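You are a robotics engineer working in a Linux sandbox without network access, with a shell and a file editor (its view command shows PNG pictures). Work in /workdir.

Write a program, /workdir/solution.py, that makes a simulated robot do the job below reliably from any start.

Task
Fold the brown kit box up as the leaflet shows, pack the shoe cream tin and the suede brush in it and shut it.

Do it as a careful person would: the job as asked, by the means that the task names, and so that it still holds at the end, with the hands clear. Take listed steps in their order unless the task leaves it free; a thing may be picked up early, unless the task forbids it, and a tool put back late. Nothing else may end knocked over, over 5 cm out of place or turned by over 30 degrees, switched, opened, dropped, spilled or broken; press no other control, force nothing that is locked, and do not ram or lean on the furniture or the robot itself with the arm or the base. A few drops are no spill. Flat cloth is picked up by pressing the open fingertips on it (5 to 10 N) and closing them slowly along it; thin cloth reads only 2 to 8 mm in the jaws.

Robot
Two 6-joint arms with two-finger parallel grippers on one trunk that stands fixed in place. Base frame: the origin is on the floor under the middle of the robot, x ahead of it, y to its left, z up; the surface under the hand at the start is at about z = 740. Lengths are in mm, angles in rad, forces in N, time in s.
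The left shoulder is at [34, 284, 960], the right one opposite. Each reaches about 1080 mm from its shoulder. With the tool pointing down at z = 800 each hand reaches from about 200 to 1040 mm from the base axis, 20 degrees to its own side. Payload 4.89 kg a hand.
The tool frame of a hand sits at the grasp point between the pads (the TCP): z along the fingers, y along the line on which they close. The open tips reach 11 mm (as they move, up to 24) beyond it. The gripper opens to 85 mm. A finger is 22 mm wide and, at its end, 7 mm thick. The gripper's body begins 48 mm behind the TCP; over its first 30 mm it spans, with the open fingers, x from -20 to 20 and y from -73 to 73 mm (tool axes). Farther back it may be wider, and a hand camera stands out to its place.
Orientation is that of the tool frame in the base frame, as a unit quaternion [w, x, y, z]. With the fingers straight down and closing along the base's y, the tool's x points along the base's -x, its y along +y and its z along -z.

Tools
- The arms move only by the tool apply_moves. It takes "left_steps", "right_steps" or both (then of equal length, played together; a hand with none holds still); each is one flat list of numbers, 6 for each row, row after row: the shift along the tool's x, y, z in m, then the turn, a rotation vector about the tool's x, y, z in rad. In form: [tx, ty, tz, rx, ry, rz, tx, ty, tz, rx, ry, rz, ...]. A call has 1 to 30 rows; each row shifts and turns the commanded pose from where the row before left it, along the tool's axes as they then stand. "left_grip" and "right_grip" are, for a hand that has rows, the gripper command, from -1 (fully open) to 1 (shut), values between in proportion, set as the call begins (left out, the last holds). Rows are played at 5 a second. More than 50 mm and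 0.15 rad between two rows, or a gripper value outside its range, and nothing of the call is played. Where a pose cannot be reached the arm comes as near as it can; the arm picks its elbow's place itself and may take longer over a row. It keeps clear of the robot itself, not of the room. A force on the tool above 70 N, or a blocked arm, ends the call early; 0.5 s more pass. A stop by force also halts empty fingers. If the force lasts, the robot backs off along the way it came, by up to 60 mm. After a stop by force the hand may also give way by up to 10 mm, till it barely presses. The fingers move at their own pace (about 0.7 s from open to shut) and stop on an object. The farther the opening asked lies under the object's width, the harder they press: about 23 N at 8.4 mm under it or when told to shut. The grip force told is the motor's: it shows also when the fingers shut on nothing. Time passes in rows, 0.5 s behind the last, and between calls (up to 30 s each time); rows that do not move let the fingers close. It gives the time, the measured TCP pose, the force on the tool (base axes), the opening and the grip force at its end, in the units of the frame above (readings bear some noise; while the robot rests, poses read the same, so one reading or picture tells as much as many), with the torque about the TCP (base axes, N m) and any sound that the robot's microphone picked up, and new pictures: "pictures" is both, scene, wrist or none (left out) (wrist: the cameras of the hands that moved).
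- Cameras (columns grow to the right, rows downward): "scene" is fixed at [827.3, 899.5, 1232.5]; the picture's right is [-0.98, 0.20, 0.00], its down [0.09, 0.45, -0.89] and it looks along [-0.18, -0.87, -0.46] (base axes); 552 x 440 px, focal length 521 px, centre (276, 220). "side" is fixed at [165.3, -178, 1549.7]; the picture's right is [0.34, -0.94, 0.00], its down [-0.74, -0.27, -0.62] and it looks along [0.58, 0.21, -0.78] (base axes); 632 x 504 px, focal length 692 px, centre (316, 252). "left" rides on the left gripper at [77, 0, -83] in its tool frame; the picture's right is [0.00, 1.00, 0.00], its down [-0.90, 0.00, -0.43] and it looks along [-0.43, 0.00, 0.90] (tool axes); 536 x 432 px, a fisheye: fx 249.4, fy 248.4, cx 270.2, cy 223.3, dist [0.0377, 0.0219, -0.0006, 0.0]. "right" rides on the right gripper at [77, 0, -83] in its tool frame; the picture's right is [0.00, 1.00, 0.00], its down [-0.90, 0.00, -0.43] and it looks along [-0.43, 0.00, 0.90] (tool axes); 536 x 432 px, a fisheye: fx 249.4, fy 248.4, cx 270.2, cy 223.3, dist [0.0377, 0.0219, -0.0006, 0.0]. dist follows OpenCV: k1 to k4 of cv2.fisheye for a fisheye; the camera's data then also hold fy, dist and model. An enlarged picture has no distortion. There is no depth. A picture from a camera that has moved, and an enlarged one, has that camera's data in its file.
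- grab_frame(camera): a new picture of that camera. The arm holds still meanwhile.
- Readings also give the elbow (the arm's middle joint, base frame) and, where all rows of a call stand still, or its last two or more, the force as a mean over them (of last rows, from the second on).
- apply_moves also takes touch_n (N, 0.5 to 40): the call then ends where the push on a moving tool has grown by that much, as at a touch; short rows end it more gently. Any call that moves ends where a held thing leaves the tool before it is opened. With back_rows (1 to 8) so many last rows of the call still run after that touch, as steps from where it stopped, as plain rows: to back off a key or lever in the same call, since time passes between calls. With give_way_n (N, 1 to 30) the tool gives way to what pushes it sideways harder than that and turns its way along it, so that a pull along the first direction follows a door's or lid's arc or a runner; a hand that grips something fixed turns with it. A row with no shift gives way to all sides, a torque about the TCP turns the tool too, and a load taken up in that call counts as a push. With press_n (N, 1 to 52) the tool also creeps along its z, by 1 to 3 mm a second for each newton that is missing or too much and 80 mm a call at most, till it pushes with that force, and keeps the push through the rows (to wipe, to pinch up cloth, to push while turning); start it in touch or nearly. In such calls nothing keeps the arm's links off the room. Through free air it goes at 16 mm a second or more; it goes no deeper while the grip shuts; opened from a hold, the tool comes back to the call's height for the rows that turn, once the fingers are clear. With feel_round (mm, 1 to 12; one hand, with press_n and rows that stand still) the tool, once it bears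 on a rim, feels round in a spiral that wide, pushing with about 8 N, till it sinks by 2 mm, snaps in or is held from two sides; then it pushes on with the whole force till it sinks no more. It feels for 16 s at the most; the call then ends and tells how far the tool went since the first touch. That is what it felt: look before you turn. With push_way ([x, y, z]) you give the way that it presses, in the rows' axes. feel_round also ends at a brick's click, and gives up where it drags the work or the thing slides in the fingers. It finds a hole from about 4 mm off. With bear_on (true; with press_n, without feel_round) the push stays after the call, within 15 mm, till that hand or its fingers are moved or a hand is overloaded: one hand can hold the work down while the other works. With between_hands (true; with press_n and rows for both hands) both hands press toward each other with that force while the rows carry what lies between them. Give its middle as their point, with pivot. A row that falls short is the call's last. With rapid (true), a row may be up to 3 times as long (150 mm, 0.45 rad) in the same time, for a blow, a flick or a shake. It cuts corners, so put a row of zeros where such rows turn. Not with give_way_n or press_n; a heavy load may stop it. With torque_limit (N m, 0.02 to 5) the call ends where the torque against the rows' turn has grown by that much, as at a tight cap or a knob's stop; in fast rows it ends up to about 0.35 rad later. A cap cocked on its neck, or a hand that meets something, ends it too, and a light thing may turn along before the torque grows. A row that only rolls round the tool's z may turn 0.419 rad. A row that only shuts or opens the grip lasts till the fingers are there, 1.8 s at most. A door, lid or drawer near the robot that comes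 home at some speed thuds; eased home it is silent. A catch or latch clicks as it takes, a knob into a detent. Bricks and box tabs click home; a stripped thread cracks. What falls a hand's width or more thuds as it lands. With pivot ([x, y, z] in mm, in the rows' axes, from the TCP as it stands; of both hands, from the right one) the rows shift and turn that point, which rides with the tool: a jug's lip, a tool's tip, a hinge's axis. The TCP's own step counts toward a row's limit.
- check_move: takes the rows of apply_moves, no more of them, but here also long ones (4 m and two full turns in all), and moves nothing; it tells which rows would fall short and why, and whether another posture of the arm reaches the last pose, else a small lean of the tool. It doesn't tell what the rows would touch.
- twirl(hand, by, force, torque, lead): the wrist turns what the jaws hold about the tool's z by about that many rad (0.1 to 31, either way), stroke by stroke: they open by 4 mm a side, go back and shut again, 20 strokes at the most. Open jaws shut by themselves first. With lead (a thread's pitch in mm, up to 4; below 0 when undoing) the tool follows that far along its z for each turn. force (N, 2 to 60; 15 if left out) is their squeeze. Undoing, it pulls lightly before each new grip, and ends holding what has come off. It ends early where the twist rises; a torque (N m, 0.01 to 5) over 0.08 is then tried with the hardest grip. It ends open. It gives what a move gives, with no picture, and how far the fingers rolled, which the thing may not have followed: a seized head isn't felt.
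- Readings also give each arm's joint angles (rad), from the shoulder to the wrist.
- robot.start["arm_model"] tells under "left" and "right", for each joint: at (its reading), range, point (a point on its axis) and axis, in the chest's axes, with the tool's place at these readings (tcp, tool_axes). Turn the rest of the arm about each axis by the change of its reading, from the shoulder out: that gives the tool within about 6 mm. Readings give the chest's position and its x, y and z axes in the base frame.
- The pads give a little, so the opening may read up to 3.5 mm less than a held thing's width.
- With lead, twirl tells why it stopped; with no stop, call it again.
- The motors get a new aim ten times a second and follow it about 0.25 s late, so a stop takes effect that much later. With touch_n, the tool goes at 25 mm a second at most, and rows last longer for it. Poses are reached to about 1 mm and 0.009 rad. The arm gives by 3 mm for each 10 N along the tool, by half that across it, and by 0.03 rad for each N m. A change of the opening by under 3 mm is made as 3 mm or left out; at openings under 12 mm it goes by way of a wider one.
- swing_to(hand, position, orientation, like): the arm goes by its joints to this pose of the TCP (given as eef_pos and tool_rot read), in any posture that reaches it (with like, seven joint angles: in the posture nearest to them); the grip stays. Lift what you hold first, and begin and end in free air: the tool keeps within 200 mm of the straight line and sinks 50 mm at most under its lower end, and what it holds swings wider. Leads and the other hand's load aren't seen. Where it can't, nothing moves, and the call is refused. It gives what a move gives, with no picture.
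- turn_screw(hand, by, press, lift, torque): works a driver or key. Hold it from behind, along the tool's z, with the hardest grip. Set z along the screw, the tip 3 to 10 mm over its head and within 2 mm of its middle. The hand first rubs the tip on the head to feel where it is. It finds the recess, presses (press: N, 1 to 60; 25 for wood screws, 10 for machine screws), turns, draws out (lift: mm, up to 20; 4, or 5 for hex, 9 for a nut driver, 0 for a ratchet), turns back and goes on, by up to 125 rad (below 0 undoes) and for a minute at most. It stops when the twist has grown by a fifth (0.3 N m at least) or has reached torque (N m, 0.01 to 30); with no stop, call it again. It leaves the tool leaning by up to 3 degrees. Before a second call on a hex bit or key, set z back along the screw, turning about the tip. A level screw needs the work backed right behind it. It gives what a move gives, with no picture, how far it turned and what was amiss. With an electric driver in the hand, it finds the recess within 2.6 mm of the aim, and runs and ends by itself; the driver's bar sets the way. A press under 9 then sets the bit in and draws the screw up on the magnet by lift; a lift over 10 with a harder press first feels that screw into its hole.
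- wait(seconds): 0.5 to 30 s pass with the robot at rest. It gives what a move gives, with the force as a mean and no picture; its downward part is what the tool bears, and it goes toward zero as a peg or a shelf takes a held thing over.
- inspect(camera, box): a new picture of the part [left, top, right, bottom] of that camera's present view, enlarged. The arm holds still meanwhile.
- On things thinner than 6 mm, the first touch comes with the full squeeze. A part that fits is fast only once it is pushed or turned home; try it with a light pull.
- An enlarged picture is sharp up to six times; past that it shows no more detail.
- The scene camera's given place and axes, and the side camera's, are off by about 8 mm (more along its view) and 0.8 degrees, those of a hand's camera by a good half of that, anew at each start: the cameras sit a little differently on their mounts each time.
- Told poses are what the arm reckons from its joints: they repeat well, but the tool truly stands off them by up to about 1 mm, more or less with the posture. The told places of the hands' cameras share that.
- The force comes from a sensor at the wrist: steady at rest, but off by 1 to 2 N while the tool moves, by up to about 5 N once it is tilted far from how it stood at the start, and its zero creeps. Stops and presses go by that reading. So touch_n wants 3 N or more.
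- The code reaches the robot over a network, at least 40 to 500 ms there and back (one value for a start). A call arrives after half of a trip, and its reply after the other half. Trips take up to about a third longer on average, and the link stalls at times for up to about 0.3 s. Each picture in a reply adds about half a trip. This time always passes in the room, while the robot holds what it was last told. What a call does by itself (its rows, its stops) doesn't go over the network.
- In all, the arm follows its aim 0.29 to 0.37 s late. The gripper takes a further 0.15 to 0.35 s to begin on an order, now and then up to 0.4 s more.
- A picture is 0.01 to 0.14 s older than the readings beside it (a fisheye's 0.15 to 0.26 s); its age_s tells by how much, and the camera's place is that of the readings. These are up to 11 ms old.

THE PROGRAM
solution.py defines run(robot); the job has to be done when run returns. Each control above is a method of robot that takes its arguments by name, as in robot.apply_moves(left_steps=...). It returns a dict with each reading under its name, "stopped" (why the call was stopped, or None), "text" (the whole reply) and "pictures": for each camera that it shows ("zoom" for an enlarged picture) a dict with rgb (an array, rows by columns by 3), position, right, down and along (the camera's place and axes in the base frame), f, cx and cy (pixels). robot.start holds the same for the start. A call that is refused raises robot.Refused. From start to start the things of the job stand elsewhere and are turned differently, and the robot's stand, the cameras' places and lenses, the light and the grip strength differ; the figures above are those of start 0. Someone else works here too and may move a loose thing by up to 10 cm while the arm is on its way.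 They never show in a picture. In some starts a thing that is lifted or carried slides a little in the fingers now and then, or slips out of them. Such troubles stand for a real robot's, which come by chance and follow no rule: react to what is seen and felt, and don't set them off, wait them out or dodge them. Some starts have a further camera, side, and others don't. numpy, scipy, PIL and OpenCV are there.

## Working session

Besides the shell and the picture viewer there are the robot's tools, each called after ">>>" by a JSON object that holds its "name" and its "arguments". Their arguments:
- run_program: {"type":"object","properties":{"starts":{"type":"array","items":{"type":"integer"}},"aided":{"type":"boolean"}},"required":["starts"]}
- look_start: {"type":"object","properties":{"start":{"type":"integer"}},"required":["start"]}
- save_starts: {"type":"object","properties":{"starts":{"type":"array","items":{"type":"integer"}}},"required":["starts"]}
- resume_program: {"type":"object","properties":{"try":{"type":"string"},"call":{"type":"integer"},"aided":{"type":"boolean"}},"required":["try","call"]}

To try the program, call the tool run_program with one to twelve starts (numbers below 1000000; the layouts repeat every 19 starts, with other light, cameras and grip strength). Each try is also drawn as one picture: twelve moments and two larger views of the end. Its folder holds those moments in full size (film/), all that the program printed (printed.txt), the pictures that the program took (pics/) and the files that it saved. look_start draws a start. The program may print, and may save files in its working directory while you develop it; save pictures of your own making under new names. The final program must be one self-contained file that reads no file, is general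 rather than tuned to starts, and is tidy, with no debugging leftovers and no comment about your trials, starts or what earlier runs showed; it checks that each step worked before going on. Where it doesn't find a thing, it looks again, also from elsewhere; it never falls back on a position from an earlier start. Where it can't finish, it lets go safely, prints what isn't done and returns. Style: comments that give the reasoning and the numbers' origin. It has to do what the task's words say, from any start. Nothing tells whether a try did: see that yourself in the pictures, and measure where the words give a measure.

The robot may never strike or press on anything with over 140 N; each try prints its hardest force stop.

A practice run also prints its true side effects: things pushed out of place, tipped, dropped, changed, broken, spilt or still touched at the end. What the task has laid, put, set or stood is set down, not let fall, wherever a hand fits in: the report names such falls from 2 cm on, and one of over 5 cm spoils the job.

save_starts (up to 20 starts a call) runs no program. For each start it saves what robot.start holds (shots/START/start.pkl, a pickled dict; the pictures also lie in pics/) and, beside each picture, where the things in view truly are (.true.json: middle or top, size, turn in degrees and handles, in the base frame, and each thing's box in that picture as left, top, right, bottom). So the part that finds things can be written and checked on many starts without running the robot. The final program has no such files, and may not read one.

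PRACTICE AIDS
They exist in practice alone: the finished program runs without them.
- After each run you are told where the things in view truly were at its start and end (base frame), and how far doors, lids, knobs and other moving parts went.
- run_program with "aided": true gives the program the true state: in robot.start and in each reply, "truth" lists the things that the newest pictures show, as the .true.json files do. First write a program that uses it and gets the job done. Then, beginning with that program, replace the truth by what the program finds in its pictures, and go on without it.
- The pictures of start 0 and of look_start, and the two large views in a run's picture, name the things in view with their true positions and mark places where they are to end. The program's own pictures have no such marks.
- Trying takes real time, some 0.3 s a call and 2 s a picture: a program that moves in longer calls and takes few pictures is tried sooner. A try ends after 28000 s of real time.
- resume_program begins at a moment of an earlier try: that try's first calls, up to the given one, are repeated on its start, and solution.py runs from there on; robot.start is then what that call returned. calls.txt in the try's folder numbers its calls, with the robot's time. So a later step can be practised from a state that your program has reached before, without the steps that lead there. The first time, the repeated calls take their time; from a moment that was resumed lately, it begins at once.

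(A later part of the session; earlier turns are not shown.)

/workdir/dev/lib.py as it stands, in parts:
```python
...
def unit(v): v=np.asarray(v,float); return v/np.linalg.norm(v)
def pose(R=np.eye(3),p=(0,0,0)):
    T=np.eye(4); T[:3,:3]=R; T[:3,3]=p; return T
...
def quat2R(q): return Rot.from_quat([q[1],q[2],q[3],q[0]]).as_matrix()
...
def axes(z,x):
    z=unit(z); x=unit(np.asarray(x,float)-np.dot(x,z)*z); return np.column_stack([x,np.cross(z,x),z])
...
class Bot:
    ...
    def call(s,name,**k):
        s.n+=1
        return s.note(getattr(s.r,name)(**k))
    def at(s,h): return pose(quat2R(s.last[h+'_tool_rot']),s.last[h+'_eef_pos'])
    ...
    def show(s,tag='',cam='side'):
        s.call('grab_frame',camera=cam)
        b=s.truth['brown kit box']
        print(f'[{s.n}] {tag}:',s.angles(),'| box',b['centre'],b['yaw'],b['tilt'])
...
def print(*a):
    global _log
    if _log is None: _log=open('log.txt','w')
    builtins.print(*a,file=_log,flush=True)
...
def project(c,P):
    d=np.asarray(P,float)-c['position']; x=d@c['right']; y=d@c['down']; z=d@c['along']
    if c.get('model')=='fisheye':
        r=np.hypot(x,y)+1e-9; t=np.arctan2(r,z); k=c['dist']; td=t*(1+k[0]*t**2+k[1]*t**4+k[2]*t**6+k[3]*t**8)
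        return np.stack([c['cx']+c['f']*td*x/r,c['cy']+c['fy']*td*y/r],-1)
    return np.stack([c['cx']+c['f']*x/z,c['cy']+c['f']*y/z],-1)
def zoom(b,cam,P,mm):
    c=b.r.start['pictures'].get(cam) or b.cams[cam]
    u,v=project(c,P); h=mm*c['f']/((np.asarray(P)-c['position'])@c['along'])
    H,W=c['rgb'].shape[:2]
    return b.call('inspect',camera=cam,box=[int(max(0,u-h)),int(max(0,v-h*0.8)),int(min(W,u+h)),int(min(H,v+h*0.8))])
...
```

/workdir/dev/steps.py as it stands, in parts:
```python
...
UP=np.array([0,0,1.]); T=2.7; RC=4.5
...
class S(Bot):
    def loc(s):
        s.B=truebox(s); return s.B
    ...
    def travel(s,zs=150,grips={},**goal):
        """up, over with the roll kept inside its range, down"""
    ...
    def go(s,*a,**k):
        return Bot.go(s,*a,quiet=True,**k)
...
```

```bash
cd /workdir
cat > solution.py <<'E'
import sys; sys.path.insert(0,'/workdir/dev')
from steps import *
def run(robot):
    s=S(robot); s.loc()
    c=robot.start['pictures']['scene']; al=np.array(c['along']); al[2]=0; al=unit(al); rt=np.cross(al,UP)
    P=np.array(c['position'])+al*650; P[2]=1000
    out=[]; h='left' if P[1]>0 else 'right'
    print(P,h, robot.start['arm_model'])
    for x,g in ((rt,1),(al,1),(al,-1),(-rt,-1),(-al,0)):
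        s.travel(zs=200,grips={h:g},**{h:pose(axes(-UP,x),P)})
        r=zoom(s,'scene',P+[0,0,130],230)
        out.append((s.at(h),r['pictures']['zoom'],{k:v for k,v in s.last.items() if k not in('pictures','truth','text')}))
    pickle.dump((h,out,robot.start['arm_model']),open('hand.pkl','wb'))
E
```

```text
(no output)
```

>>> {"name": "run_program", "arguments": {"starts": [6], "aided": true}}

```text
start 6: the program ran to its end; ended at 31 s after 11 calls; force stops 0; side effects: none; picture: runs/013_start6/film.png
truly, at the start (base frame, mm): brown kit box middle [620.0, 88.0, 741.0], turned -55.0 degrees; shoe cream tin middle [395.0, -33.0, 750.0], turned -147.0 degrees; brown kit box inside top [622.0, 89.0, 743.0], turned -55.0 degrees; suede brush middle [420.0, -164.0, 752.0], turned -61.0 degrees; brown kit box left lid wing middle [730.0, 302.0, 741.0], turned to 0.0 degrees (shut 90.0, open 0.0); brown kit box left back ear middle [638.0, 250.0, 741.0], turned to 0.0 degrees (shut 90.0, open 0.0); brown kit box lid middle [792.0, 209.0, 741.0], turned to 0.0 degrees (shut 90.0, open 0.0); brown kit box lid flap middle [872.0, 265.0, 741.0], turned to 0.0 degrees (shut 90.0, open 0.0); brown kit box back wall middle [708.0, 150.0, 741.0], turned to -0.0 degrees (shut 90.0, open 0.0); brown kit box left side middle [550.0, 188.0, 741.0], turned to 0.0 degrees (shut 90.0, open 0.0); brown kit box right front ear middle [603.0, -73.0, 741.0], turned to -0.0 degrees (shut 90.0, open 0.0); brown kit box right lid wing middle [859.0, 119.0, 741.0], turned to 0.0 degrees (shut 90.0, open 0.0); leaflet middle [843.0, -138.0, 873.0], turned -138.0 degrees; brown kit box right back ear middle [778.0, 50.0, 741.0], turned to 0.0 degrees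 (shut 90.0, open 0.0); brown kit box inner wall middle [486.0, -6.0, 741.0], turned to -0.0 degrees (shut 90.0, open 0.0); brown kit box wall top middle [509.0, 10.0, 741.0], turned to -0.0 degrees (shut 90.0, open 0.0)
truly, at the end (base frame, mm): brown kit box middle [620.0, 88.0, 741.0], turned -55.0 degrees; shoe cream tin middle [395.0, -33.0, 750.0], turned -147.0 degrees; brown kit box inside top [622.0, 89.0, 743.0], turned -55.0 degrees; suede brush middle [420.0, -164.0, 752.0], turned -61.0 degrees; brown kit box left back ear middle [638.0, 250.0, 741.0], turned to 0.0 degrees (shut 90.0, open 0.0); brown kit box left side middle [550.0, 188.0, 741.0], turned to 0.0 degrees (shut 90.0, open 0.0); brown kit box left lid wing middle [730.0, 302.0, 741.0], turned to 0.0 degrees (shut 90.0, open 0.0); brown kit box back wall middle [708.0, 150.0, 741.0], turned to -0.0 degrees (shut 90.0, open 0.0); brown kit box left front ear middle [462.0, 127.0, 741.0], turned to -0.0 degrees (shut 90.0, open 0.0); brown kit box lid middle [792.0, 209.0, 741.0], turned to 0.0 degrees (shut 90.0, open 0.0); brown kit box front wall middle [533.0, 27.0, 741.0], turned to -0.0 degrees (shut 90.0, open 0.0); brown kit box wall top middle [509.0, 10.0, 741.0], turned to -0.0 degrees (shut 90.0, open 0.0); brown kit box right back ear middle [778.0, 50.0, 741.0], turned to 0.0 degrees (shut 90.0, open 0.0); brown kit box right front ear middle [603.0, -73.0, 741.0], turned to -0.0 degrees (shut 90.0, open 0.0); brown kit box inner wall middle [486.0, -6.0, 741.0], turned to -0.0 degrees (shut 90.0, open 0.0); brown kit box lid flap middle [872.0, 265.0, 741.0], turned to 0.0 degrees (shut 90.0, open 0.0)
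truly, parts that move: brown kit box left lid wing turns from 90 (shut) to 0 (open) degrees: 0 at the start, 0 to 0 on the way, 0 at the end; brown kit box left back ear turns from 90 (shut) to 0 (open) degrees: 0 at the start, 0 to 0 on the way, 0 at the end; brown kit box lid turns from 90 (shut) to 0 (open) degrees: 0 at the start, 0 to 0 on the way, 0 at the end; brown kit box lid flap turns from 90 (shut) to 0 (open) degrees: 0 at the start, 0 to 0 on the way, 0 at the end; brown kit box back wall turns from 90 (shut) to 0 (open) degrees: -0 at the start, -0 to -0 on the way, -0 at the end; brown kit box left side turns from 90 (shut) to 0 (open) degrees: 0 at the start, 0 to 0 on the way, 0 at the end; brown kit box right front ear turns from 90 (shut) to 0 (open) degrees: -0 at the start, -0 to -0 on the way, -0 at the end; brown kit box right lid wing turns from 90 (shut) to 0 (open) degrees: 0 at the start, 0 to 0 on the way, 0 at the end
```

```bash
cd /workdir; cat runs/013*/log.txt | cut -c1-3500; python3 - <<'E'
import sys; sys.path.insert(0,'dev')
from lib import *
import cv2,glob,builtins
h,out,am=pickle.load(open(glob.glob('runs/013*/hand.pkl')[0],'rb'))
builtins.print(out[0][2].keys())
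ims=[]
for T,c,_ in out[:4]:
    c={k:(np.array(v) if isinstance(v,list) else v) for k,v in c.items()}
    # rectify onto the tool plane facing the camera
    k=0 if abs(T[:3,0]@c['along'])<0.5 else 1
    u,w=np.meshgrid(np.arange(-160,160,0.8),np.arange(-330,50,0.8))
    P=T[:3,3]+u[...,None]*T[:3,k]+w[...,None]*T[:3,2]
    p=project(c,P).astype('f4'); im=cv2.remap(c['rgb'][...,::-1],p[...,0],p[...,1],cv2.INTER_LINEAR)
    im=(255*(im/255.)**0.6).astype('u1')
    for a in range(-150,160,50): cv2.line(im,(int((a+160)/.8),0),(int((a+160)/.8),999),(0,255,0) if a==0 else (0,160,255),1)
    for a in range(-300,50,50): cv2.line(im,(0,int((a+330)/.8)),(999,int((a+330)/.8)),(0,255,0) if a==0 else (0,160,255),1)
    ims.append(im)
cv2.imwrite('tmp/a.png',np.hstack(ims))
E
```

```text
[ 589.4  252.  1000. ] left {'left': {'at': [-0.11886, 0.41068, 0.0, 1.42908, 1.84045, 1.57045, -0.11921], 'range': [[-2.96706, 2.96706], [-1.65806, 1.95477], [0.0, 0.0], [0.03491, 2.86234], [-1.15192, 4.76475], [-2.96706, 2.96706], [-3.05433, 3.05433]], 'point': [[60.0, 420.0, 0.0], [76.4, 283.0, 0.0], [76.4, 283.0, 0.0], [229.3, 433.2, 389.7], [604.6, 478.0, 285.5], [619.6, 351.9, 285.5], [719.0, 363.7, 185.6]], 'axis': [[0.0, 0.0, -1.0], [-0.1185, 0.9929, 0.0], [0.0, 0.0, 0.0], [-0.1185, 0.9929, 0.0], [0.1185, -0.9929, 0.0], [0.9929, 0.1185, 0.0008], [-0.0008, 0.0003, 1.0]], 'slides': [False, False, False, False, False, False, False], 'tcp': [719.1, 363.6, 43.5], 'tool_axes': [[-1.0, 0.0004, -0.0008], [0.0004, 1.0, -0.0003], [0.0008, -0.0003, -1.0]]}, 'right': {'at': [0.085, 0.07243, 0.0, 1.66278, 1.73154, 1.56818, 0.08831], 'range': [[-2.96706, 2.96706], [-1.65806, 1.95477], [0.0, 0.0], [0.03491, 2.86234], [-1.15192, 4.76475], [-2.96706, 2.96706], [-3.05433, 3.05433]], 'point': [[60.0, -420.0,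 0.0], [48.3, -282.5, 0.0], [48.3, -282.5, 0.0], [90.0, -410.4, 423.9], [475.4, -377.6, 359.8], [464.6, -251.0, 359.8], [563.8, -242.3, 259.4]], 'axis': [[0.0, 0.0, 1.0], [-0.0849, 0.9964, 0.0], [0.0, 0.0, 0.0], [-0.0849, 0.9964, 0.0], [0.0849, -0.9964, 0.0], [-0.9964, -0.0849, 0.0035], [-0.0037, 0.0023, -1.0]], 'slides': [False, False, False, False, False, False, False], 'tcp': [563.3, -242.0, 117.4], 'tool_axes': [[-1.0, 0.0033, 0.0037], [0.0033, 1.0, 0.0023], [-0.0037, 0.0023, -1.0]]}}
   [8] left off 0.9mm 0.199rad   left hand out of reach, approached as far as the arm can: row 6 (row 6: joint 6 at its end (1 is at the shoulder); short by 1.0 mm and 0.07 rad)
dict_keys(['stopped', 'time_s', 'left_eef_pos', 'left_tool_rot', 'left_ft_force', 'left_wrist_torque', 'left_gripper_width', 'left_grip_force', 'left_joint angles', 'left_elbow', 'right_eef_pos', 'right_tool_rot', 'right_ft_force', 'right_wrist_torque', 'right_gripper_width', 'right_grip_force', 'right_joint angles', 'right_elbow', 'chest position', 'chest axes', 'arm_model', 'left_mean force', 'right_mean force', "left joints allow a turn about the tool's z of", '1.36 times; it has an f, cx and cy of its own'])
```

View /workdir/tmp/a.png

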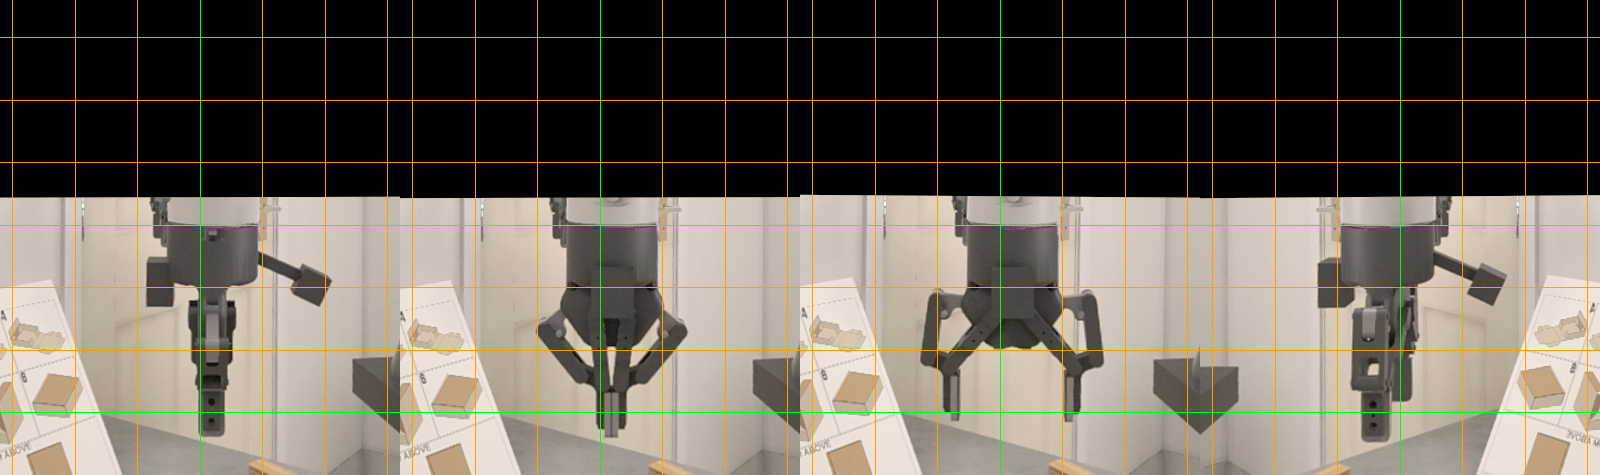

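```bash
cd /workdir
cat > tmp/top.py <<'E'
import sys; sys.path.insert(0,'/workdir/dev')
from lib import *
import cv2
ims=[]
for n in range(19):
    st=pickle.load(open(f'/workdir/shots/{n}/start.pkl','rb'))
    cam='side' if 'side' in st['pictures'] else 'scene'
    k=3.6
    y,x=np.meshgrid(np.arange(620,-620,-k),np.arange(1200,50,-k))
    P=np.stack([x,y,0*x+740],-1); im=0
    for cam in ('scene','side'):
        if cam not in st['pictures']: continue
        c={a:(np.array(v) if isinstance(v,list) else v) for a,v in st['pictures'][cam].items()}
        p=project(c,P).astype('f4'); i=cv2.remap(c['rgb'][...,::-1],p[...,0],p[...,1],cv2.INTER_LINEAR)
        im=np.where(i.sum(-1,keepdims=True)>0,i,im).astype('u1')
    im=np.ascontiguousarray(im)
    T={}
    import glob
    for f in glob.glob(f'/workdir/shots/{n}/pics/*.true.json'):
        T.update({t['name']:t for t in json.load(open(f))['things']})
    px=lambda q:(int((620-q[1])/k),int((1200-q[0])/k))
    t=T['leaflet']; a=np.radians(t['yaw']); u=np.array([np.cos(a),np.sin(a)]); v=np.array([-u[1],u[0]])
    cv2.polylines(im,[np.array([px(np.array(t['centre'][:2])+u*210*i+v*96*j) for i,j in((1,1),(1,-1),(-1,-1),(-1,1))])],True,(255,0,0),2)
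    for m in('shoe cream tin','suede brush'): cv2.circle(im,px(T[m]['centre']),8,(0,0,255),1)
    for s in(1,-1): cv2.circle(im,px((60,420*s)),12,(0,255,0),2)
    cv2.putText(im,f"{n} {T['brown kit box']['yaw']:.0f} {'S' if 'side' in st['pictures'] else ''}",(4,18),0,0.6,(0,255,255),2)
    ims.append(im)
ims.append(0*ims[0])
cv2.imwrite('/workdir/tmp/a.png',np.vstack([np.hstack(ims[i:i+5]) for i in range(0,20,5)]))
E
python3 tmp/top.py
```

```text
Traceback (most recent call last):
  File "/workdir/tmp/top.py", line 22, in <module>
    t=T['leaflet']; a=np.radians(t['yaw']); u=np.array([np.cos(a),np.sin(a)]); v=np.array([-u[1],u[0]])
      ~^^^^^^^^^^^
KeyError: 'leaflet'
```

View /workdir/tmp/a.png

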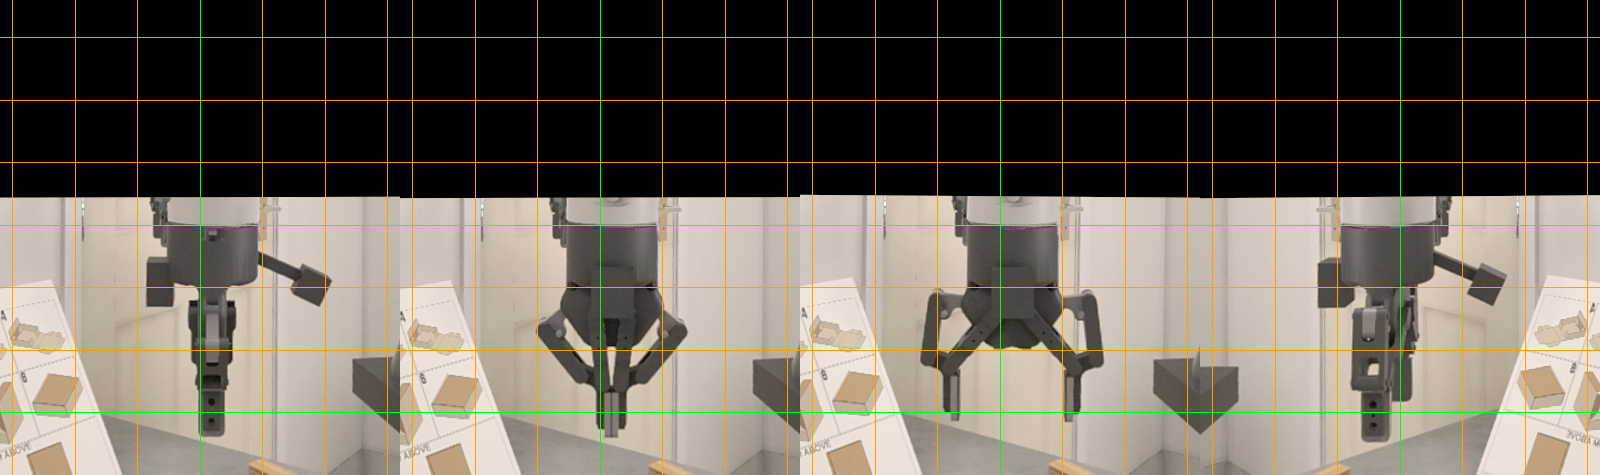

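```bash
cd /workdir; sed -i "s/t=T\['leaflet'\];/t=T.get('leaflet',dict(yaw=0,centre=[0,0]));/; s/for m in('shoe cream tin','suede brush'): /for m in [m for m in('shoe cream tin','suede brush') if m in T]: /" tmp/top.py; python3 tmp/top.py
```

```text
(no output)
```

View /workdir/tmp/a.png

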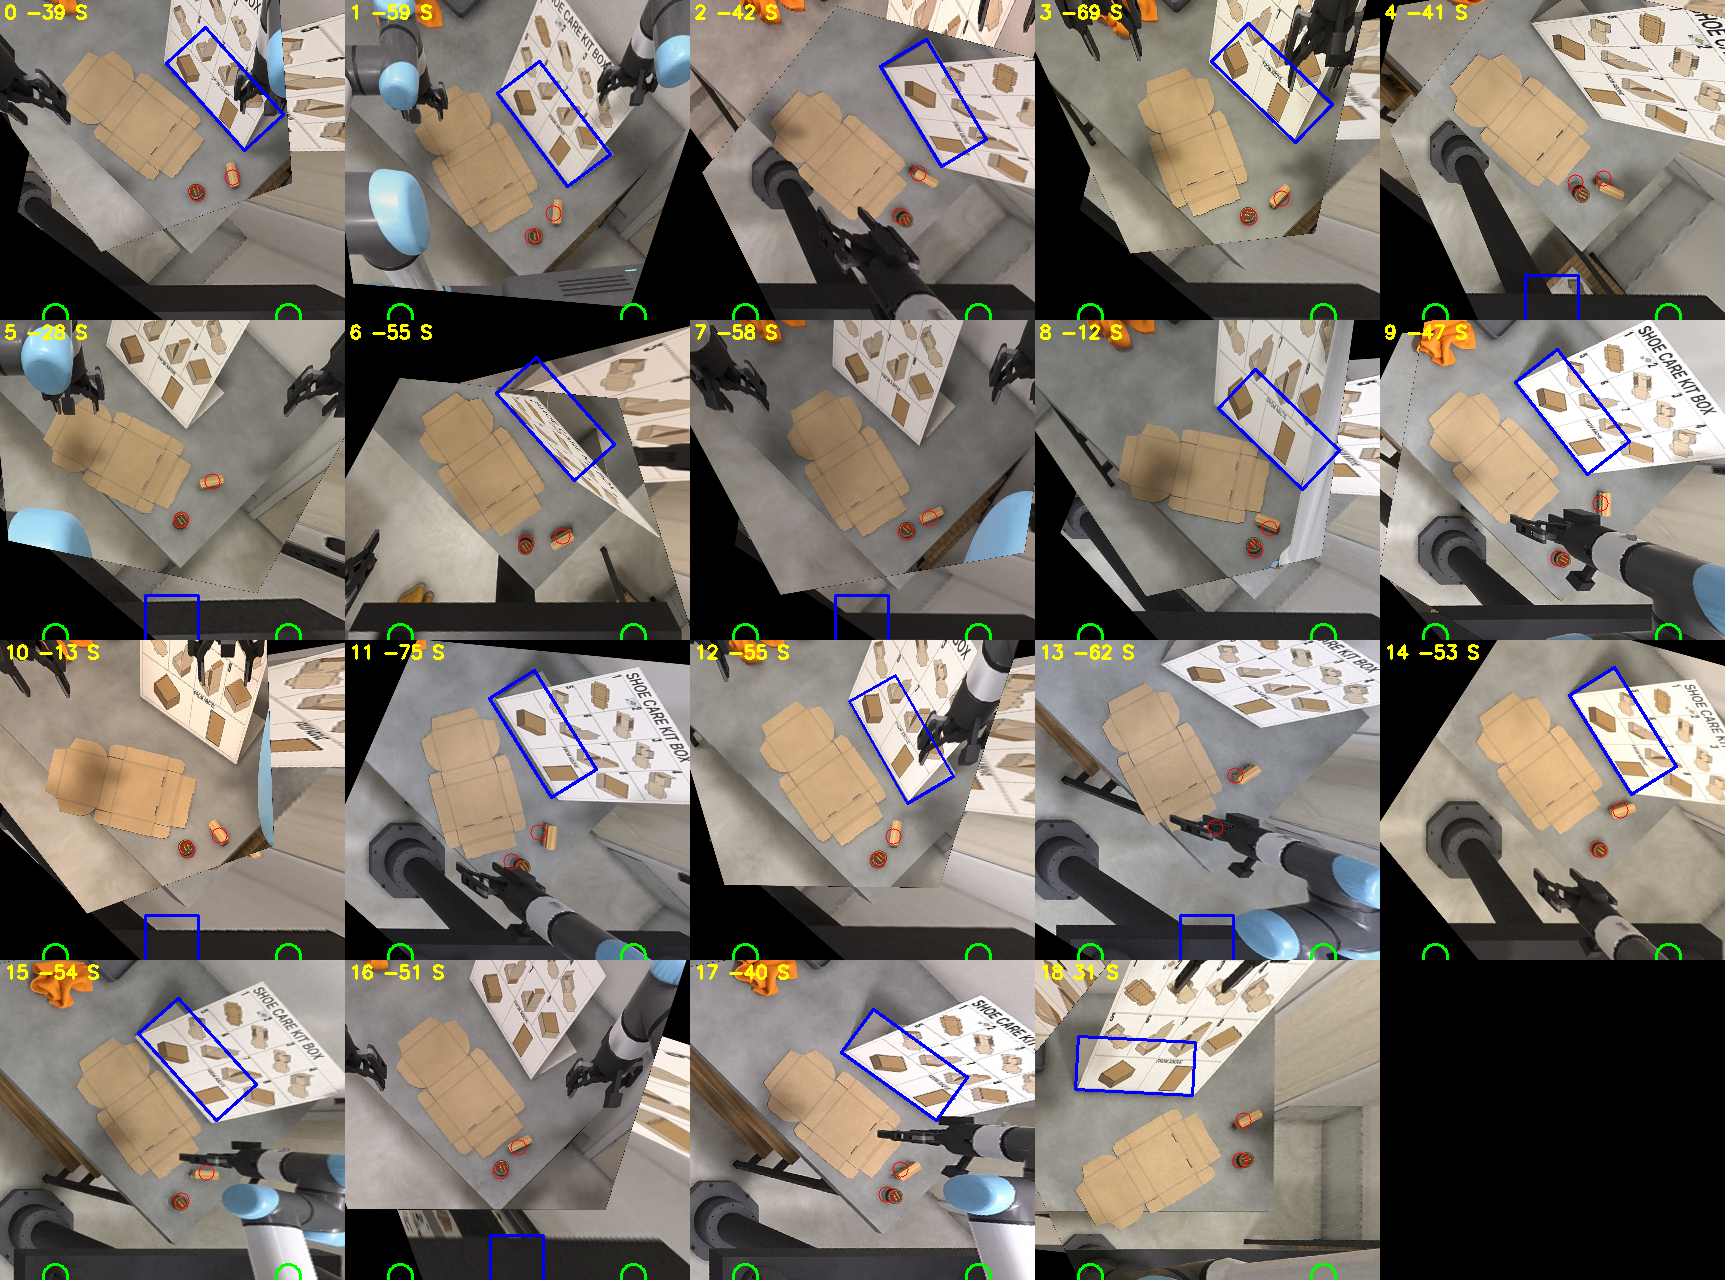

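```bash
cd /workdir
cat > dev/arm.py <<'E'
from lib import *
UP=np.array([0,0,1.])
def hand_balls(w):
    g=w/2; k=44+w*0.1
    B=[(0,0,-80,30),(0,0,-125,42),(81,0,-96,22),(55,0,-112,12),(-38,0,-100,27),(0,0,-165,44),(0,0,-205,44),(0,0,-242,50),(0,0,-275,46)]
    for s in(1,-1): B+=[(0,s*(g+2),12-w*.15,12),(0,s*(g+4),-8-w*.1,13),(0,s*(g*0.8+14),-35,21),(0,s*k,-66,23),(0,s*(k-5),-88,22)]
    return np.array(B,float)
class Arm:
    def __init__(s,hand):
        s.sg=1 if hand=='left' else -1; s.S=np.array([60,420.*s.sg,960])
    def solve(s,T):
        z=T[:3,2]; W=T[:3,3]-242*z; d=W-s.S; r=np.hypot(*d[:2])
        f=np.arctan2(d[1],d[0])+s.sg*np.arcsin(min(1,134/r))
        e=np.array([np.cos(f),np.sin(f),0]); l=np.cross(UP,e); n=-s.sg*l
        a=unit(np.cross(z,l)); V=W-100*a; U=V-127*n
        q=np.array([(U-s.S)@e,(U-s.S)[2]]); D=np.linalg.norm(q); Dc=min(D,816)
        al=np.arctan2(q[1],q[0])+np.arccos((425**2+Dc**2-392**2)/(2*425*Dc))
        E=s.S+425*(np.cos(al)*e+np.sin(al)*UP)
        roll=np.degrees(np.arctan2(np.cross(-a,T[:3,0])@z,-a@T[:3,0]))
        return W,V,U,E,n,roll,817-D
    def balls(s,T,w=0):
        W,V,U,E,n,roll,reach=s.solve(T); H=hand_balls(w); H[:,:3]=H[:,:3]@T[:3,:3].T+T[:3,3]
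        seg=lambda A,B,r,k:np.column_stack([A+(B-A)*np.linspace(0,1,k)[:,None],np.full(k,r)])
        return np.vstack([H,seg(W,V+(V-W)*.25,46,4),seg(V,U-n*20,48,4),seg(U,E,48,8),seg(E+n*131,s.S+n*138,65,7)]),roll,reach
ARM={h:Arm(h) for h in('left','right')}
def gap(A,B): return (np.linalg.norm(A[:,None,:3]-B[None,:,:3],axis=2)-A[:,None,3]-B[None,:,3]).min()
if __name__=='__main__':
    import builtins,glob
    h,out,am=pickle.load(open(glob.glob('/workdir/runs/013*/hand.pkl')[0],'rb'))
    for T,c,l in out:
        for hh in ARM:
            TT=pose(quat2R(l[hh+'_tool_rot']),l[hh+'_eef_pos']); r=ARM[hh].solve(TT)
            builtins.print(hh,r[3]+7*r[4],l[hh+'_elbow'],round(r[5],1),round(np.degrees(l[hh+'_joint angles'][-1]),1),round(r[6]))
E
cd dev; python3 arm.py
```

```text
left [ 130.3  408.8 1379.1] [131.1, 409.1, 1378.9] 7.1 -7.1 296
right [  90.1 -410.4 1383.9] [90.1, -409.8, 1384.0] 5.1 5.1 266
left [ 130.4  408.3 1379. ] [131.0, 407.8, 1379.2] -83.2 83.2 296
right [  90.1 -410.4 1383.9] [90.1, -409.8, 1384.0] 5.1 5.1 266
left [ 133.   408.3 1378.6] [133.1, 408.0, 1379.1] -83.2 83.0 294
right [  90.1 -410.4 1383.9] [90.1, -409.8, 1384.0] 5.1 5.1 266
left [ 130.7  408.3 1379. ] [131.0, 408.0, 1379.1] 175.4 -175.4 297
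right [  90.1 -410.4 1383.9] [90.1, -409.8, 1384.0] 5.1 5.1 266
left [ 131.7  408.3 1378.8] [131.0, 408.0, 1379.1] 96.8 -96.9 295
right [  90.1 -410.4 1383.9] [90.1, -409.8, 1384.0] 5.1 5.1 266
```

```bash
cd /workdir; cat > dev/steps2.py <<'E'
from steps import *
from arm import ARM,gap
HS=('left','right'); OTHER={'left':'right','right':'left'}
def dirv(d): return np.array([np.cos(np.radians(d)),np.sin(np.radians(d)),0])
def sn(a): return np.sin(np.radians(a))
def cs(a): return np.cos(np.radians(a))
def leaned(u,deg,cam): return axes(-(UP*cs(deg)+np.array(u,float)*sn(deg)),cam)
class S2(S):
    def leaf(s,Bl):
        t=s.truth.get('leaflet')
        if t is None: return 999
        u=dirv(t['yaw']); n=np.cross(UP,u); c=np.array([*t['centre'][:2],740])
        if n@(c-s.B[:3,3])<0: n=-n
        d=Bl[:,:3]-(c-n*96.5); a=np.abs(d@u)-210; f=d[:,2]*sn(27)-(d@n)*cs(27); z=d[:,2]-265; bk=d@n-193
        m=np.column_stack([a,f,z,bk]); return (np.where(m.max(1)>0,np.linalg.norm(np.maximum(m,0),axis=1),m.max(1))-Bl[:,3]).min()
    def margin(s,plan,w={},why=False):
        n=max(len(v) for v in plan.values()); m={}
        Bs={h:[ARM[h].balls(T,w.get(h,0)) for T in plan[h]] for h in plan}
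        for h in Bs:
            m[h+' roll']=min(172-abs(b[1]) for b in Bs[h])*2; m[h+' reach']=min(b[2] for b in Bs[h])-10; m[h+' leaf']=min(s.leaf(b[0]) for b in Bs[h])
        if len(Bs)==2: m['gap']=min(gap(Bs['left'][min(i,len(Bs['left'])-1)][0],Bs['right'][min(i,len(Bs['right'])-1)][0]) for i in range(n))
        k=min(m,key=m.get)
        return (k,round(m[k])) if why else m[k]
    def best(s,opts,w={},enough=25):
        """opts: (cost, plan, payload)"""
        sc=[min(s.margin(p,w),enough)-c-0.01*sum(abs(ARM[h].solve(p[h][0])[5]) for h in p) for c,p,_ in opts]; i=int(np.argmax(sc))
        print('   plan',i,'of',len(opts),s.margin(opts[i][1],w,True)); return opts[i][2]
    def holders(s,h,pts,u,leans=(0,12,24)):
        for p in pts:
            for ln in leans:
                for cam in range(0,360,45):
                    R=leaned(u,ln,dirv(cam))
                    low=np.array([11*np.sign(round(-R[2,0],3)),5.7*np.sign(round(-R[2,1],3)),24])
                    yield ln*0.2,s.P(R,[*p,T],low)
    def bear(s,h,H,N):
        s.go(**{h:pose(H[:3,:3],H[:3,3]+UP*1.5)},hold=1)
        s.call('apply_moves',**{h+'_steps':[0.]*30},press_n=N,bear_on=True,push_way=list(map(float,-H[2,:3]))); s.cmd[h]=s.at(h); s.st('bear',h)
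    def unbear(s,h,up=60):
        A=s.at(h); s.cmd[h]=A; s.go(**{h:pose(A[:3,:3],A[:3,3]+UP*up)},hold=2,sync=True)
    def above(s,H,z): return pose(H[:3,:3],H[:3,3]+UP*z)
    def pair(s,hx,L,y,top,rho):
        s.loc(); R={'left':axes(-UP,-X),'right':axes(-UP,X)}; sg={'left':-1,'right':1}; dz={'left':0,'right':0}
        def Q(r,z): return {h:s.P(R[h],(sg[h]*(hx+r+11),y,z+dz[h])) for h in R}
        def path(pts): return {h:[Q(*p)[h] for p in pts] for h in R}
        def ar(a): return rho*cs(a)+1.35*sn(a), 1.35+rho*sn(a)-1.35*cs(a)
        print('   pair',s.margin(path([(L+8,0),ar(top)]),why=True))
        s.travel(grips=dict(left=1,right=1),**Q(L+8,30))
        s.go(**Q(L+8,3),hold=2,sync=True)
        s.go(**Q(L+8,-1.5),mm=3,hold=2)
        for h in R: dz[h]=s.at(h)[2,3]-24-740
        s.go(**path([(L+8,.3),(L+2,.3),(L-3,.3)]),mm=3,hold=2); s.st('squeeze','both')
        s.go(**path([(L*cs(a)+1.35*sn(a)-ov,.3+L*sn(a)) for a,ov in((3,3),(6,4),(10,5),(15,5.5),(20,5.5),(27,5),(35,4.5),(43,4),(50,3.5))]),mm=4,hold=2); s.st('pass1','both')
        s.go(**path([(L*cs(a)+2,.3+L*sn(a)) for a in(40,30,20)]+[(L+6,L*sn(20)),(L+6,4)]),mm=12,hold=1); s.st('off','both')
        s.go(**path([(L*cs(30),6),(L*cs(50),14),(L*cs(70),rho-10)]+[ar(a) for a in np.linspace(90,top,6)]),mm=6,hold=4); s.st('over','both')
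        s.go(**path([ar(a) for a in np.linspace(top,60,6)]+[(L*cs(55)+4,ar(60)[1]),(L*cs(55)+4,90)]),mm=14,hold=2); s.st('rest','both')
    def ears(s,sx,top=160):
        s.loc(); opts=[]
        def Q(R,sy,a,z=12,rho=38):
            d=np.array([-sx*sn(a),sy*cs(a),0]); n=np.array([sx*cs(a),sy*sn(a),0])
            return s.P(R,np.array([sx*(96.5+3),sy*78.2,z])+d*rho+n*(1.35+11*abs(n[0])+5.7*abs(n[1])))
        w='right' if sx>0 else 'left'; hh=OTHER[w]
        for cam in(sx*X,-sx*X):
            R=axes(-UP,cam); W=[Q(R,sy,a) for sy in(-1,1) for a in(-30,90,top)]
            for c,H in s.holders(hh,[(-sx*55,0)],-sx*X): opts.append((c,{w:W,hh:[H]},(R,H)))
        R,H=s.best(opts)
        s.travel(grips={w:1,hh:1},**{w:Q(R,-1,-32,75),hh:s.above(H,20)}); s.bear(hh,H,25); s.loc()
        for sy in(-1,1):
            s.go(**{w:[Q(R,sy,-32,75),Q(R,sy,-32)]})
            s.go(**{w:[Q(R,sy,a) for a in np.linspace(-10,top,14)]},mm=12,hold=3); s.st('eartop',w)
            s.go(**{w:[Q(R,sy,a) for a in np.linspace(top,65,6)]+[Q(R,sy,65,75)]},mm=20,hold=1); s.st('earrest',w)
        s.unbear(hh,100)
E
cat > solution.py <<'E'
import sys; sys.path.insert(0,'/workdir/dev')
from steps2 import *
def run(robot):
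    s=S2(robot)
    s.pair(96.5,51.2,15,140,36); s.show()
    s.ears(1); s.ears(-1); s.show()
E
```

```text
(no output)
```

>>> {"name": "run_program", "arguments": {"starts": [6], "aided": true}}

```text
start 6: the program ran to its end; ended at 96 s after 30 calls; force stops 0; side effects: none; picture: runs/014_start6/film.png
truly, at the start (base frame, mm): brown kit box middle [620.0, 88.0, 741.0], turned -55.0 degrees; shoe cream tin middle [395.0, -33.0, 750.0], turned -147.0 degrees; brown kit box inside top [622.0, 89.0, 743.0], turned -55.0 degrees; suede brush middle [420.0, -164.0, 752.0], turned -61.0 degrees; brown kit box left lid wing middle [730.0, 302.0, 741.0], turned to 0.0 degrees (shut 90.0, open 0.0); brown kit box left back ear middle [638.0, 250.0, 741.0], turned to 0.0 degrees (shut 90.0, open 0.0); brown kit box lid middle [792.0, 209.0, 741.0], turned to 0.0 degrees (shut 90.0, open 0.0); brown kit box lid flap middle [872.0, 265.0, 741.0], turned to 0.0 degrees (shut 90.0, open 0.0); brown kit box back wall middle [708.0, 150.0, 741.0], turned to -0.0 degrees (shut 90.0, open 0.0); brown kit box left side middle [550.0, 188.0, 741.0], turned to 0.0 degrees (shut 90.0, open 0.0); brown kit box right front ear middle [603.0, -73.0, 741.0], turned to -0.0 degrees (shut 90.0, open 0.0); brown kit box right lid wing middle [859.0, 119.0, 741.0], turned to 0.0 degrees (shut 90.0, open 0.0); leaflet middle [843.0, -138.0, 873.0], turned -138.0 degrees; brown kit box right back ear middle [778.0, 50.0, 741.0], turned to 0.0 degrees (shut 90.0, open 0.0); brown kit box inner wall middle [486.0, -6.0, 741.0], turned to -0.0 degrees (shut 90.0, open 0.0); brown kit box wall top middle [509.0, 10.0, 741.0], turned to -0.0 degrees (shut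 90.0, open 0.0)
truly, at the end (base frame, mm): brown kit box middle [608.0, 113.0, 741.0], turned -57.0 degrees; shoe cream tin middle [395.0, -33.0, 750.0], turned -147.0 degrees; brown kit box inside top [609.0, 114.0, 743.0], turned -57.0 degrees; suede brush middle [420.0, -164.0, 752.0], turned -61.0 degrees; brown kit box left back ear middle [630.0, 274.0, 742.0], turned to -0.0 degrees (shut 90.0, open 0.0); brown kit box back wall middle [697.0, 172.0, 742.0], turned to 0.0 degrees (shut 90.0, open 0.0); brown kit box right side middle [673.0, 13.0, 752.0], turned to 24.4 degrees (shut 90.0, open 0.0); brown kit box left side middle [541.0, 216.0, 742.0], turned to 1.0 degrees (shut 90.0, open 0.0); brown kit box left lid wing middle [724.0, 323.0, 742.0], turned to 0.0 degrees (shut 90.0, open 0.0); brown kit box lid middle [783.0, 228.0, 742.0], turned to -0.0 degrees (shut 90.0, open 0.0); brown kit box right front ear middle [583.0, -46.0, 752.0], turned to -0.9 degrees (shut 90.0, open 0.0); brown kit box right back ear middle [763.0, 71.0, 751.0], turned to -1.5 degrees (shut 90.0, open 0.0); brown kit box front wall middle [518.0, 55.0, 742.0], turned to 0.2 degrees (shut 90.0, open 0.0); brown kit box wall top middle [494.0, 39.0, 742.0], turned to -0.0 degrees (shut 90.0, open 0.0); brown kit box inner wall middle [470.0, 23.0, 742.0], turned to -0.0 degrees (shut 90.0, open 0.0); brown kit box right lid wing middle [847.0, 136.0, 742.0], turned to 1.0 degrees (shut 90.0, open 0.0)
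truly, parts that move: brown kit box left lid wing turns from 90 (shut) to 0 (open) degrees: 0 at the start, 0 to 0 on the way, 0 at the end; brown kit box left back ear turns from 90 (shut) to 0 (open) degrees: 0 at the start, -0.1 to 0 on the way, -0 at the end; brown kit box lid turns from 90 (shut) to 0 (open) degrees: 0 at the start, -0.1 to 0 on the way, -0 at the end; brown kit box lid flap turns from 90 (shut) to 0 (open) degrees: 0 at the start, 0 to 0 on the way, 0 at the end; brown kit box back wall turns from 90 (shut) to 0 (open) degrees: -0 at the start, -0.2 to 1.8 on the way, 0 at the end; brown kit box left side turns from 90 (shut) to 0 (open) degrees: 0 at the start, 0 to 14.4 on the way, 1 at the end; brown kit box right front ear turns from 90 (shut) to 0 (open) degrees: -0 at the start, -1.5 to -0 on the way, -0.9 at the end; brown kit box right lid wing turns from 90 (shut) to 0 (open) degrees: 0 at the start, 0 to 1 on the way, 1 at the end
```

```bash
cd /workdir; cat runs/014*/log.txt
```

```text
   pair ('right leaf', 8)
[4] squeeze  L(-157.5,14.7,0.2) F(-7.1,-0.0,2.4) R(159.3,14.9,-0.1) F(7.4,0.3,0.1)  d (0.4,0.5,0.1) tilt 0
[5] pass1  L(-143.2,15.0,39.1) F(-14.3,0.3,0.9) R(142.2,16.4,44.9) F(9.7,0.1,9.4) BW=2 LS=14 RW=1 RS=67 d (11.1,1.1,0.4) tilt 6
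[6] off  L(-164.5,14.5,4.2) F(-0.2,0.4,0.6) R(165.3,15.2,3.4) F(-0.3,0.3,0.3) LS=1 RW=1 RS=30 d (2.0,1.1,0.1) tilt 0
[7] over  L(-80.7,15.0,26.1) F(-0.1,-0.4,0.6) R(82.0,15.1,25.2) F(0.1,0.1,0.2) LS=1 RW=1 RS=30 d (-28.3,3.1,-1.9) tilt 0
[8] rest  L(-141.9,14.7,90.4) F(0.5,0.3,0.0) R(141.7,15.0,89.8) F(-0.1,-0.3,-0.5) LS=1 RW=1 RS=30 d (-28.3,3.1,-1.9) tilt 0
[9] : LS=1 RW=1 RS=30 | box [606.0, 113.0, 742.0] -57.0 0
   plan 13 of 48 ('gap', 27)
[12] bear  L(-43.7,3.9,4.1) F(-3.0,-3.4,24.5) LS=1 RS=30 d (0.0,0.0,0.0) tilt 0
[14] eartop  R(73.2,-48.1,11.9) F(-0.2,-0.7,-0.3) LS=1 RFE=-2 RS=24 d (0.0,0.0,0.0) tilt 0
[15] earrest  R(69.7,-104.9,75.1) F(-0.1,-0.3,-1.0) LS=1 RFE=-2 RS=24 d (0.1,0.2,0.0) tilt 0
[17] eartop  R(73.5,46.9,12.9) F(-0.2,-0.3,-0.4) LS=1 RBE=-2 RFE=-1 RW=1 RS=24 d (0.1,0.2,0.0) tilt 0
[18] earrest  R(69.9,103.6,75.5) F(-0.7,-0.0,-0.5) LS=1 RBE=-2 RFE=-1 RW=1 RS=24 d (0.1,0.2,0.0) tilt 0
   plan 14 of 48 ('gap', 34)
[22] bear  R(49.1,0.0,1.9) F(-0.9,-8.3,25.0) LS=1 RBE=-2 RFE=-1 RW=1 RS=24 d (0.0,0.0,0.0) tilt 0
[24] eartop  L(-73.2,-47.8,12.2) F(0.7,-0.2,0.0) LS=1 RBE=-2 RFE=-1 RW=1 RS=24 d (0.1,0.4,0.1) tilt 0
[25] earrest  L(-69.6,-104.7,75.7) F(-0.2,0.1,-0.2) LS=1 RBE=-2 RFE=-1 RW=1 RS=24 d (-0.0,0.7,0.1) tilt 0
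[27] eartop  L(-73.5,46.8,12.2) F(0.5,0.6,0.1) LS=1 RBE=-2 RFE=-1 RS=24 d (0.1,0.9,-0.0) tilt 0
[28] earrest  L(-68.6,104.1,75.6) F(0.6,0.1,-0.3) LS=1 RBE=-2 RFE=-1 RS=24 d (0.2,1.1,-0.0) tilt 0
[30] : LS=1 RBE=-2 RFE=-1 RW=1 RS=24 | box [608.0, 113.0, 741.0] -57.0 0
```

```bash
cd /workdir; python3 - <<'E'
s=open('dev/steps2.py').read()
a=s.index("        s.go(**path([(L*cs(a)+1.35*sn(a)-ov"); b=s.index("        s.go(**path([ar(a) for a in np.linspace(top,60,6)]")
s=s[:a]+'''        s.go(**path([(L*cs(a)+1.35*sn(a)-ov,.3+L*sn(a)) for a,ov in((2,3),(5,5),(9,7.5),(14,8),(19,8),(24,8),(28,8),(32,8))]),mm=4,hold=2); s.st('pass1','both')
        s.go(**path([(L*cs(a)-ov,.3+L*sn(a)) for a,ov in((30,0),(20,-1),(12,-2))]+[(L+6,L*sn(12)),(L+6,.5)]),mm=12,hold=1); s.st('off','both')
        s.go(**path([(L-3,.5),(L*cs(20)-4,L*sn(20)-8),(L*cs(30)-4,L*sn(30)-9),(L*cs(40)-3,L*sn(40)-12)]),mm=4,hold=1); s.st('pass2','both')
        s.go(**path([(L*cs(55),L*sn(55)-17),(L*cs(70),rho-8)]+[ar(a) for a in np.linspace(90,top,6)]),mm=6,hold=4); s.st('over','both')
'''+s[b:]
open('dev/steps2.py','w').write(s)
E
```

```text
(no output)
```

>>> {"name": "run_program", "arguments": {"starts": [6], "aided": true}}

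```text
start 6: the program ran to its end; ended at 97 s after 31 calls; force stops 0; side effects: none; picture: runs/015_start6/film.png
truly, at the start (base frame, mm): brown kit box middle [620.0, 88.0, 741.0], turned -55.0 degrees; shoe cream tin middle [395.0, -33.0, 750.0], turned -147.0 degrees; brown kit box inside top [622.0, 89.0, 743.0], turned -55.0 degrees; suede brush middle [420.0, -164.0, 752.0], turned -61.0 degrees; brown kit box left lid wing middle [730.0, 302.0, 741.0], turned to 0.0 degrees (shut 90.0, open 0.0); brown kit box left back ear middle [638.0, 250.0, 741.0], turned to 0.0 degrees (shut 90.0, open 0.0); brown kit box lid middle [792.0, 209.0, 741.0], turned to 0.0 degrees (shut 90.0, open 0.0); brown kit box lid flap middle [872.0, 265.0, 741.0], turned to 0.0 degrees (shut 90.0, open 0.0); brown kit box back wall middle [708.0, 150.0, 741.0], turned to -0.0 degrees (shut 90.0, open 0.0); brown kit box left side middle [550.0, 188.0, 741.0], turned to 0.0 degrees (shut 90.0, open 0.0); brown kit box right front ear middle [603.0, -73.0, 741.0], turned to -0.0 degrees (shut 90.0, open 0.0); brown kit box right lid wing middle [859.0, 119.0, 741.0], turned to 0.0 degrees (shut 90.0, open 0.0); leaflet middle [843.0, -138.0, 873.0], turned -138.0 degrees; brown kit box right back ear middle [778.0, 50.0, 741.0], turned to 0.0 degrees (shut 90.0, open 0.0); brown kit box inner wall middle [486.0, -6.0, 741.0], turned to -0.0 degrees (shut 90.0, open 0.0); brown kit box wall top middle [509.0, 10.0, 741.0], turned to -0.0 degrees (shut 90.0, open 0.0)
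truly, at the end (base frame, mm): brown kit box middle [624.0, 93.0, 741.0], turned -55.0 degrees; shoe cream tin middle [395.0, -33.0, 750.0], turned -147.0 degrees; brown kit box inside top [625.0, 94.0, 743.0], turned -55.0 degrees; suede brush middle [420.0, -164.0, 752.0], turned -61.0 degrees; brown kit box left back ear middle [642.0, 205.0, 776.0], turned to 88.3 degrees (shut 90.0, open 0.0); brown kit box right side middle [685.0, 5.0, 765.0], turned to 64.4 degrees (shut 90.0, open 0.0); brown kit box right front ear middle [604.0, -19.0, 777.0], turned to 86.1 degrees (shut 90.0, open 0.0); brown kit box right back ear middle [736.0, 72.0, 777.0], turned to 86.1 degrees (shut 90.0, open 0.0); brown kit box back wall middle [711.0, 155.0, 742.0], turned to 0.1 degrees (shut 90.0, open 0.0); brown kit box left side middle [562.0, 181.0, 765.0], turned to 66.0 degrees (shut 90.0, open 0.0); brown kit box left lid wing middle [734.0, 306.0, 742.0], turned to 0.1 degrees (shut 90.0, open 0.0); brown kit box lid middle [795.0, 213.0, 742.0], turned to -0.1 degrees (shut 90.0, open 0.0); brown kit box front wall middle [536.0, 32.0, 742.0], turned to 0.0 degrees (shut 90.0, open 0.0); brown kit box left front ear middle [513.0, 113.0, 777.0], turned to 87.8 degrees (shut 90.0, open 0.0); brown kit box wall top middle [512.0, 15.0, 742.0], turned to 0.4 degrees (shut 90.0, open 0.0); brown kit box inner wall middle [489.0, -1.0, 742.0], turned to -0.0 degrees (shut 90.0, open 0.0)
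truly, parts that move: brown kit box left lid wing turns from 90 (shut) to 0 (open) degrees: 0 at the start, 0 to 0.1 on the way, 0.1 at the end; brown kit box left back ear turns from 90 (shut) to 0 (open) degrees: 0 at the start, -5.1 to 163.9 on the way, 88.3 at the end; brown kit box lid turns from 90 (shut) to 0 (open) degrees: 0 at the start, -0.1 to 0 on the way, -0.1 at the end; brown kit box lid flap turns from 90 (shut) to 0 (open) degrees: 0 at the start, 0 to 0 on the way, 0 at the end; brown kit box back wall turns from 90 (shut) to 0 (open) degrees: -0 at the start, -0 to 0.1 on the way, 0.1 at the end; brown kit box left side turns from 90 (shut) to 0 (open) degrees: 0 at the start, 0 to 138.7 on the way, 66 at the end; brown kit box right front ear turns from 90 (shut) to 0 (open) degrees: -0 at the start, -0 to 159.9 on the way, 86.1 at the end; brown kit box right lid wing turns from 90 (shut) to 0 (open) degrees: 0 at the start, 0 to 0 on the way, 0 at the end
```

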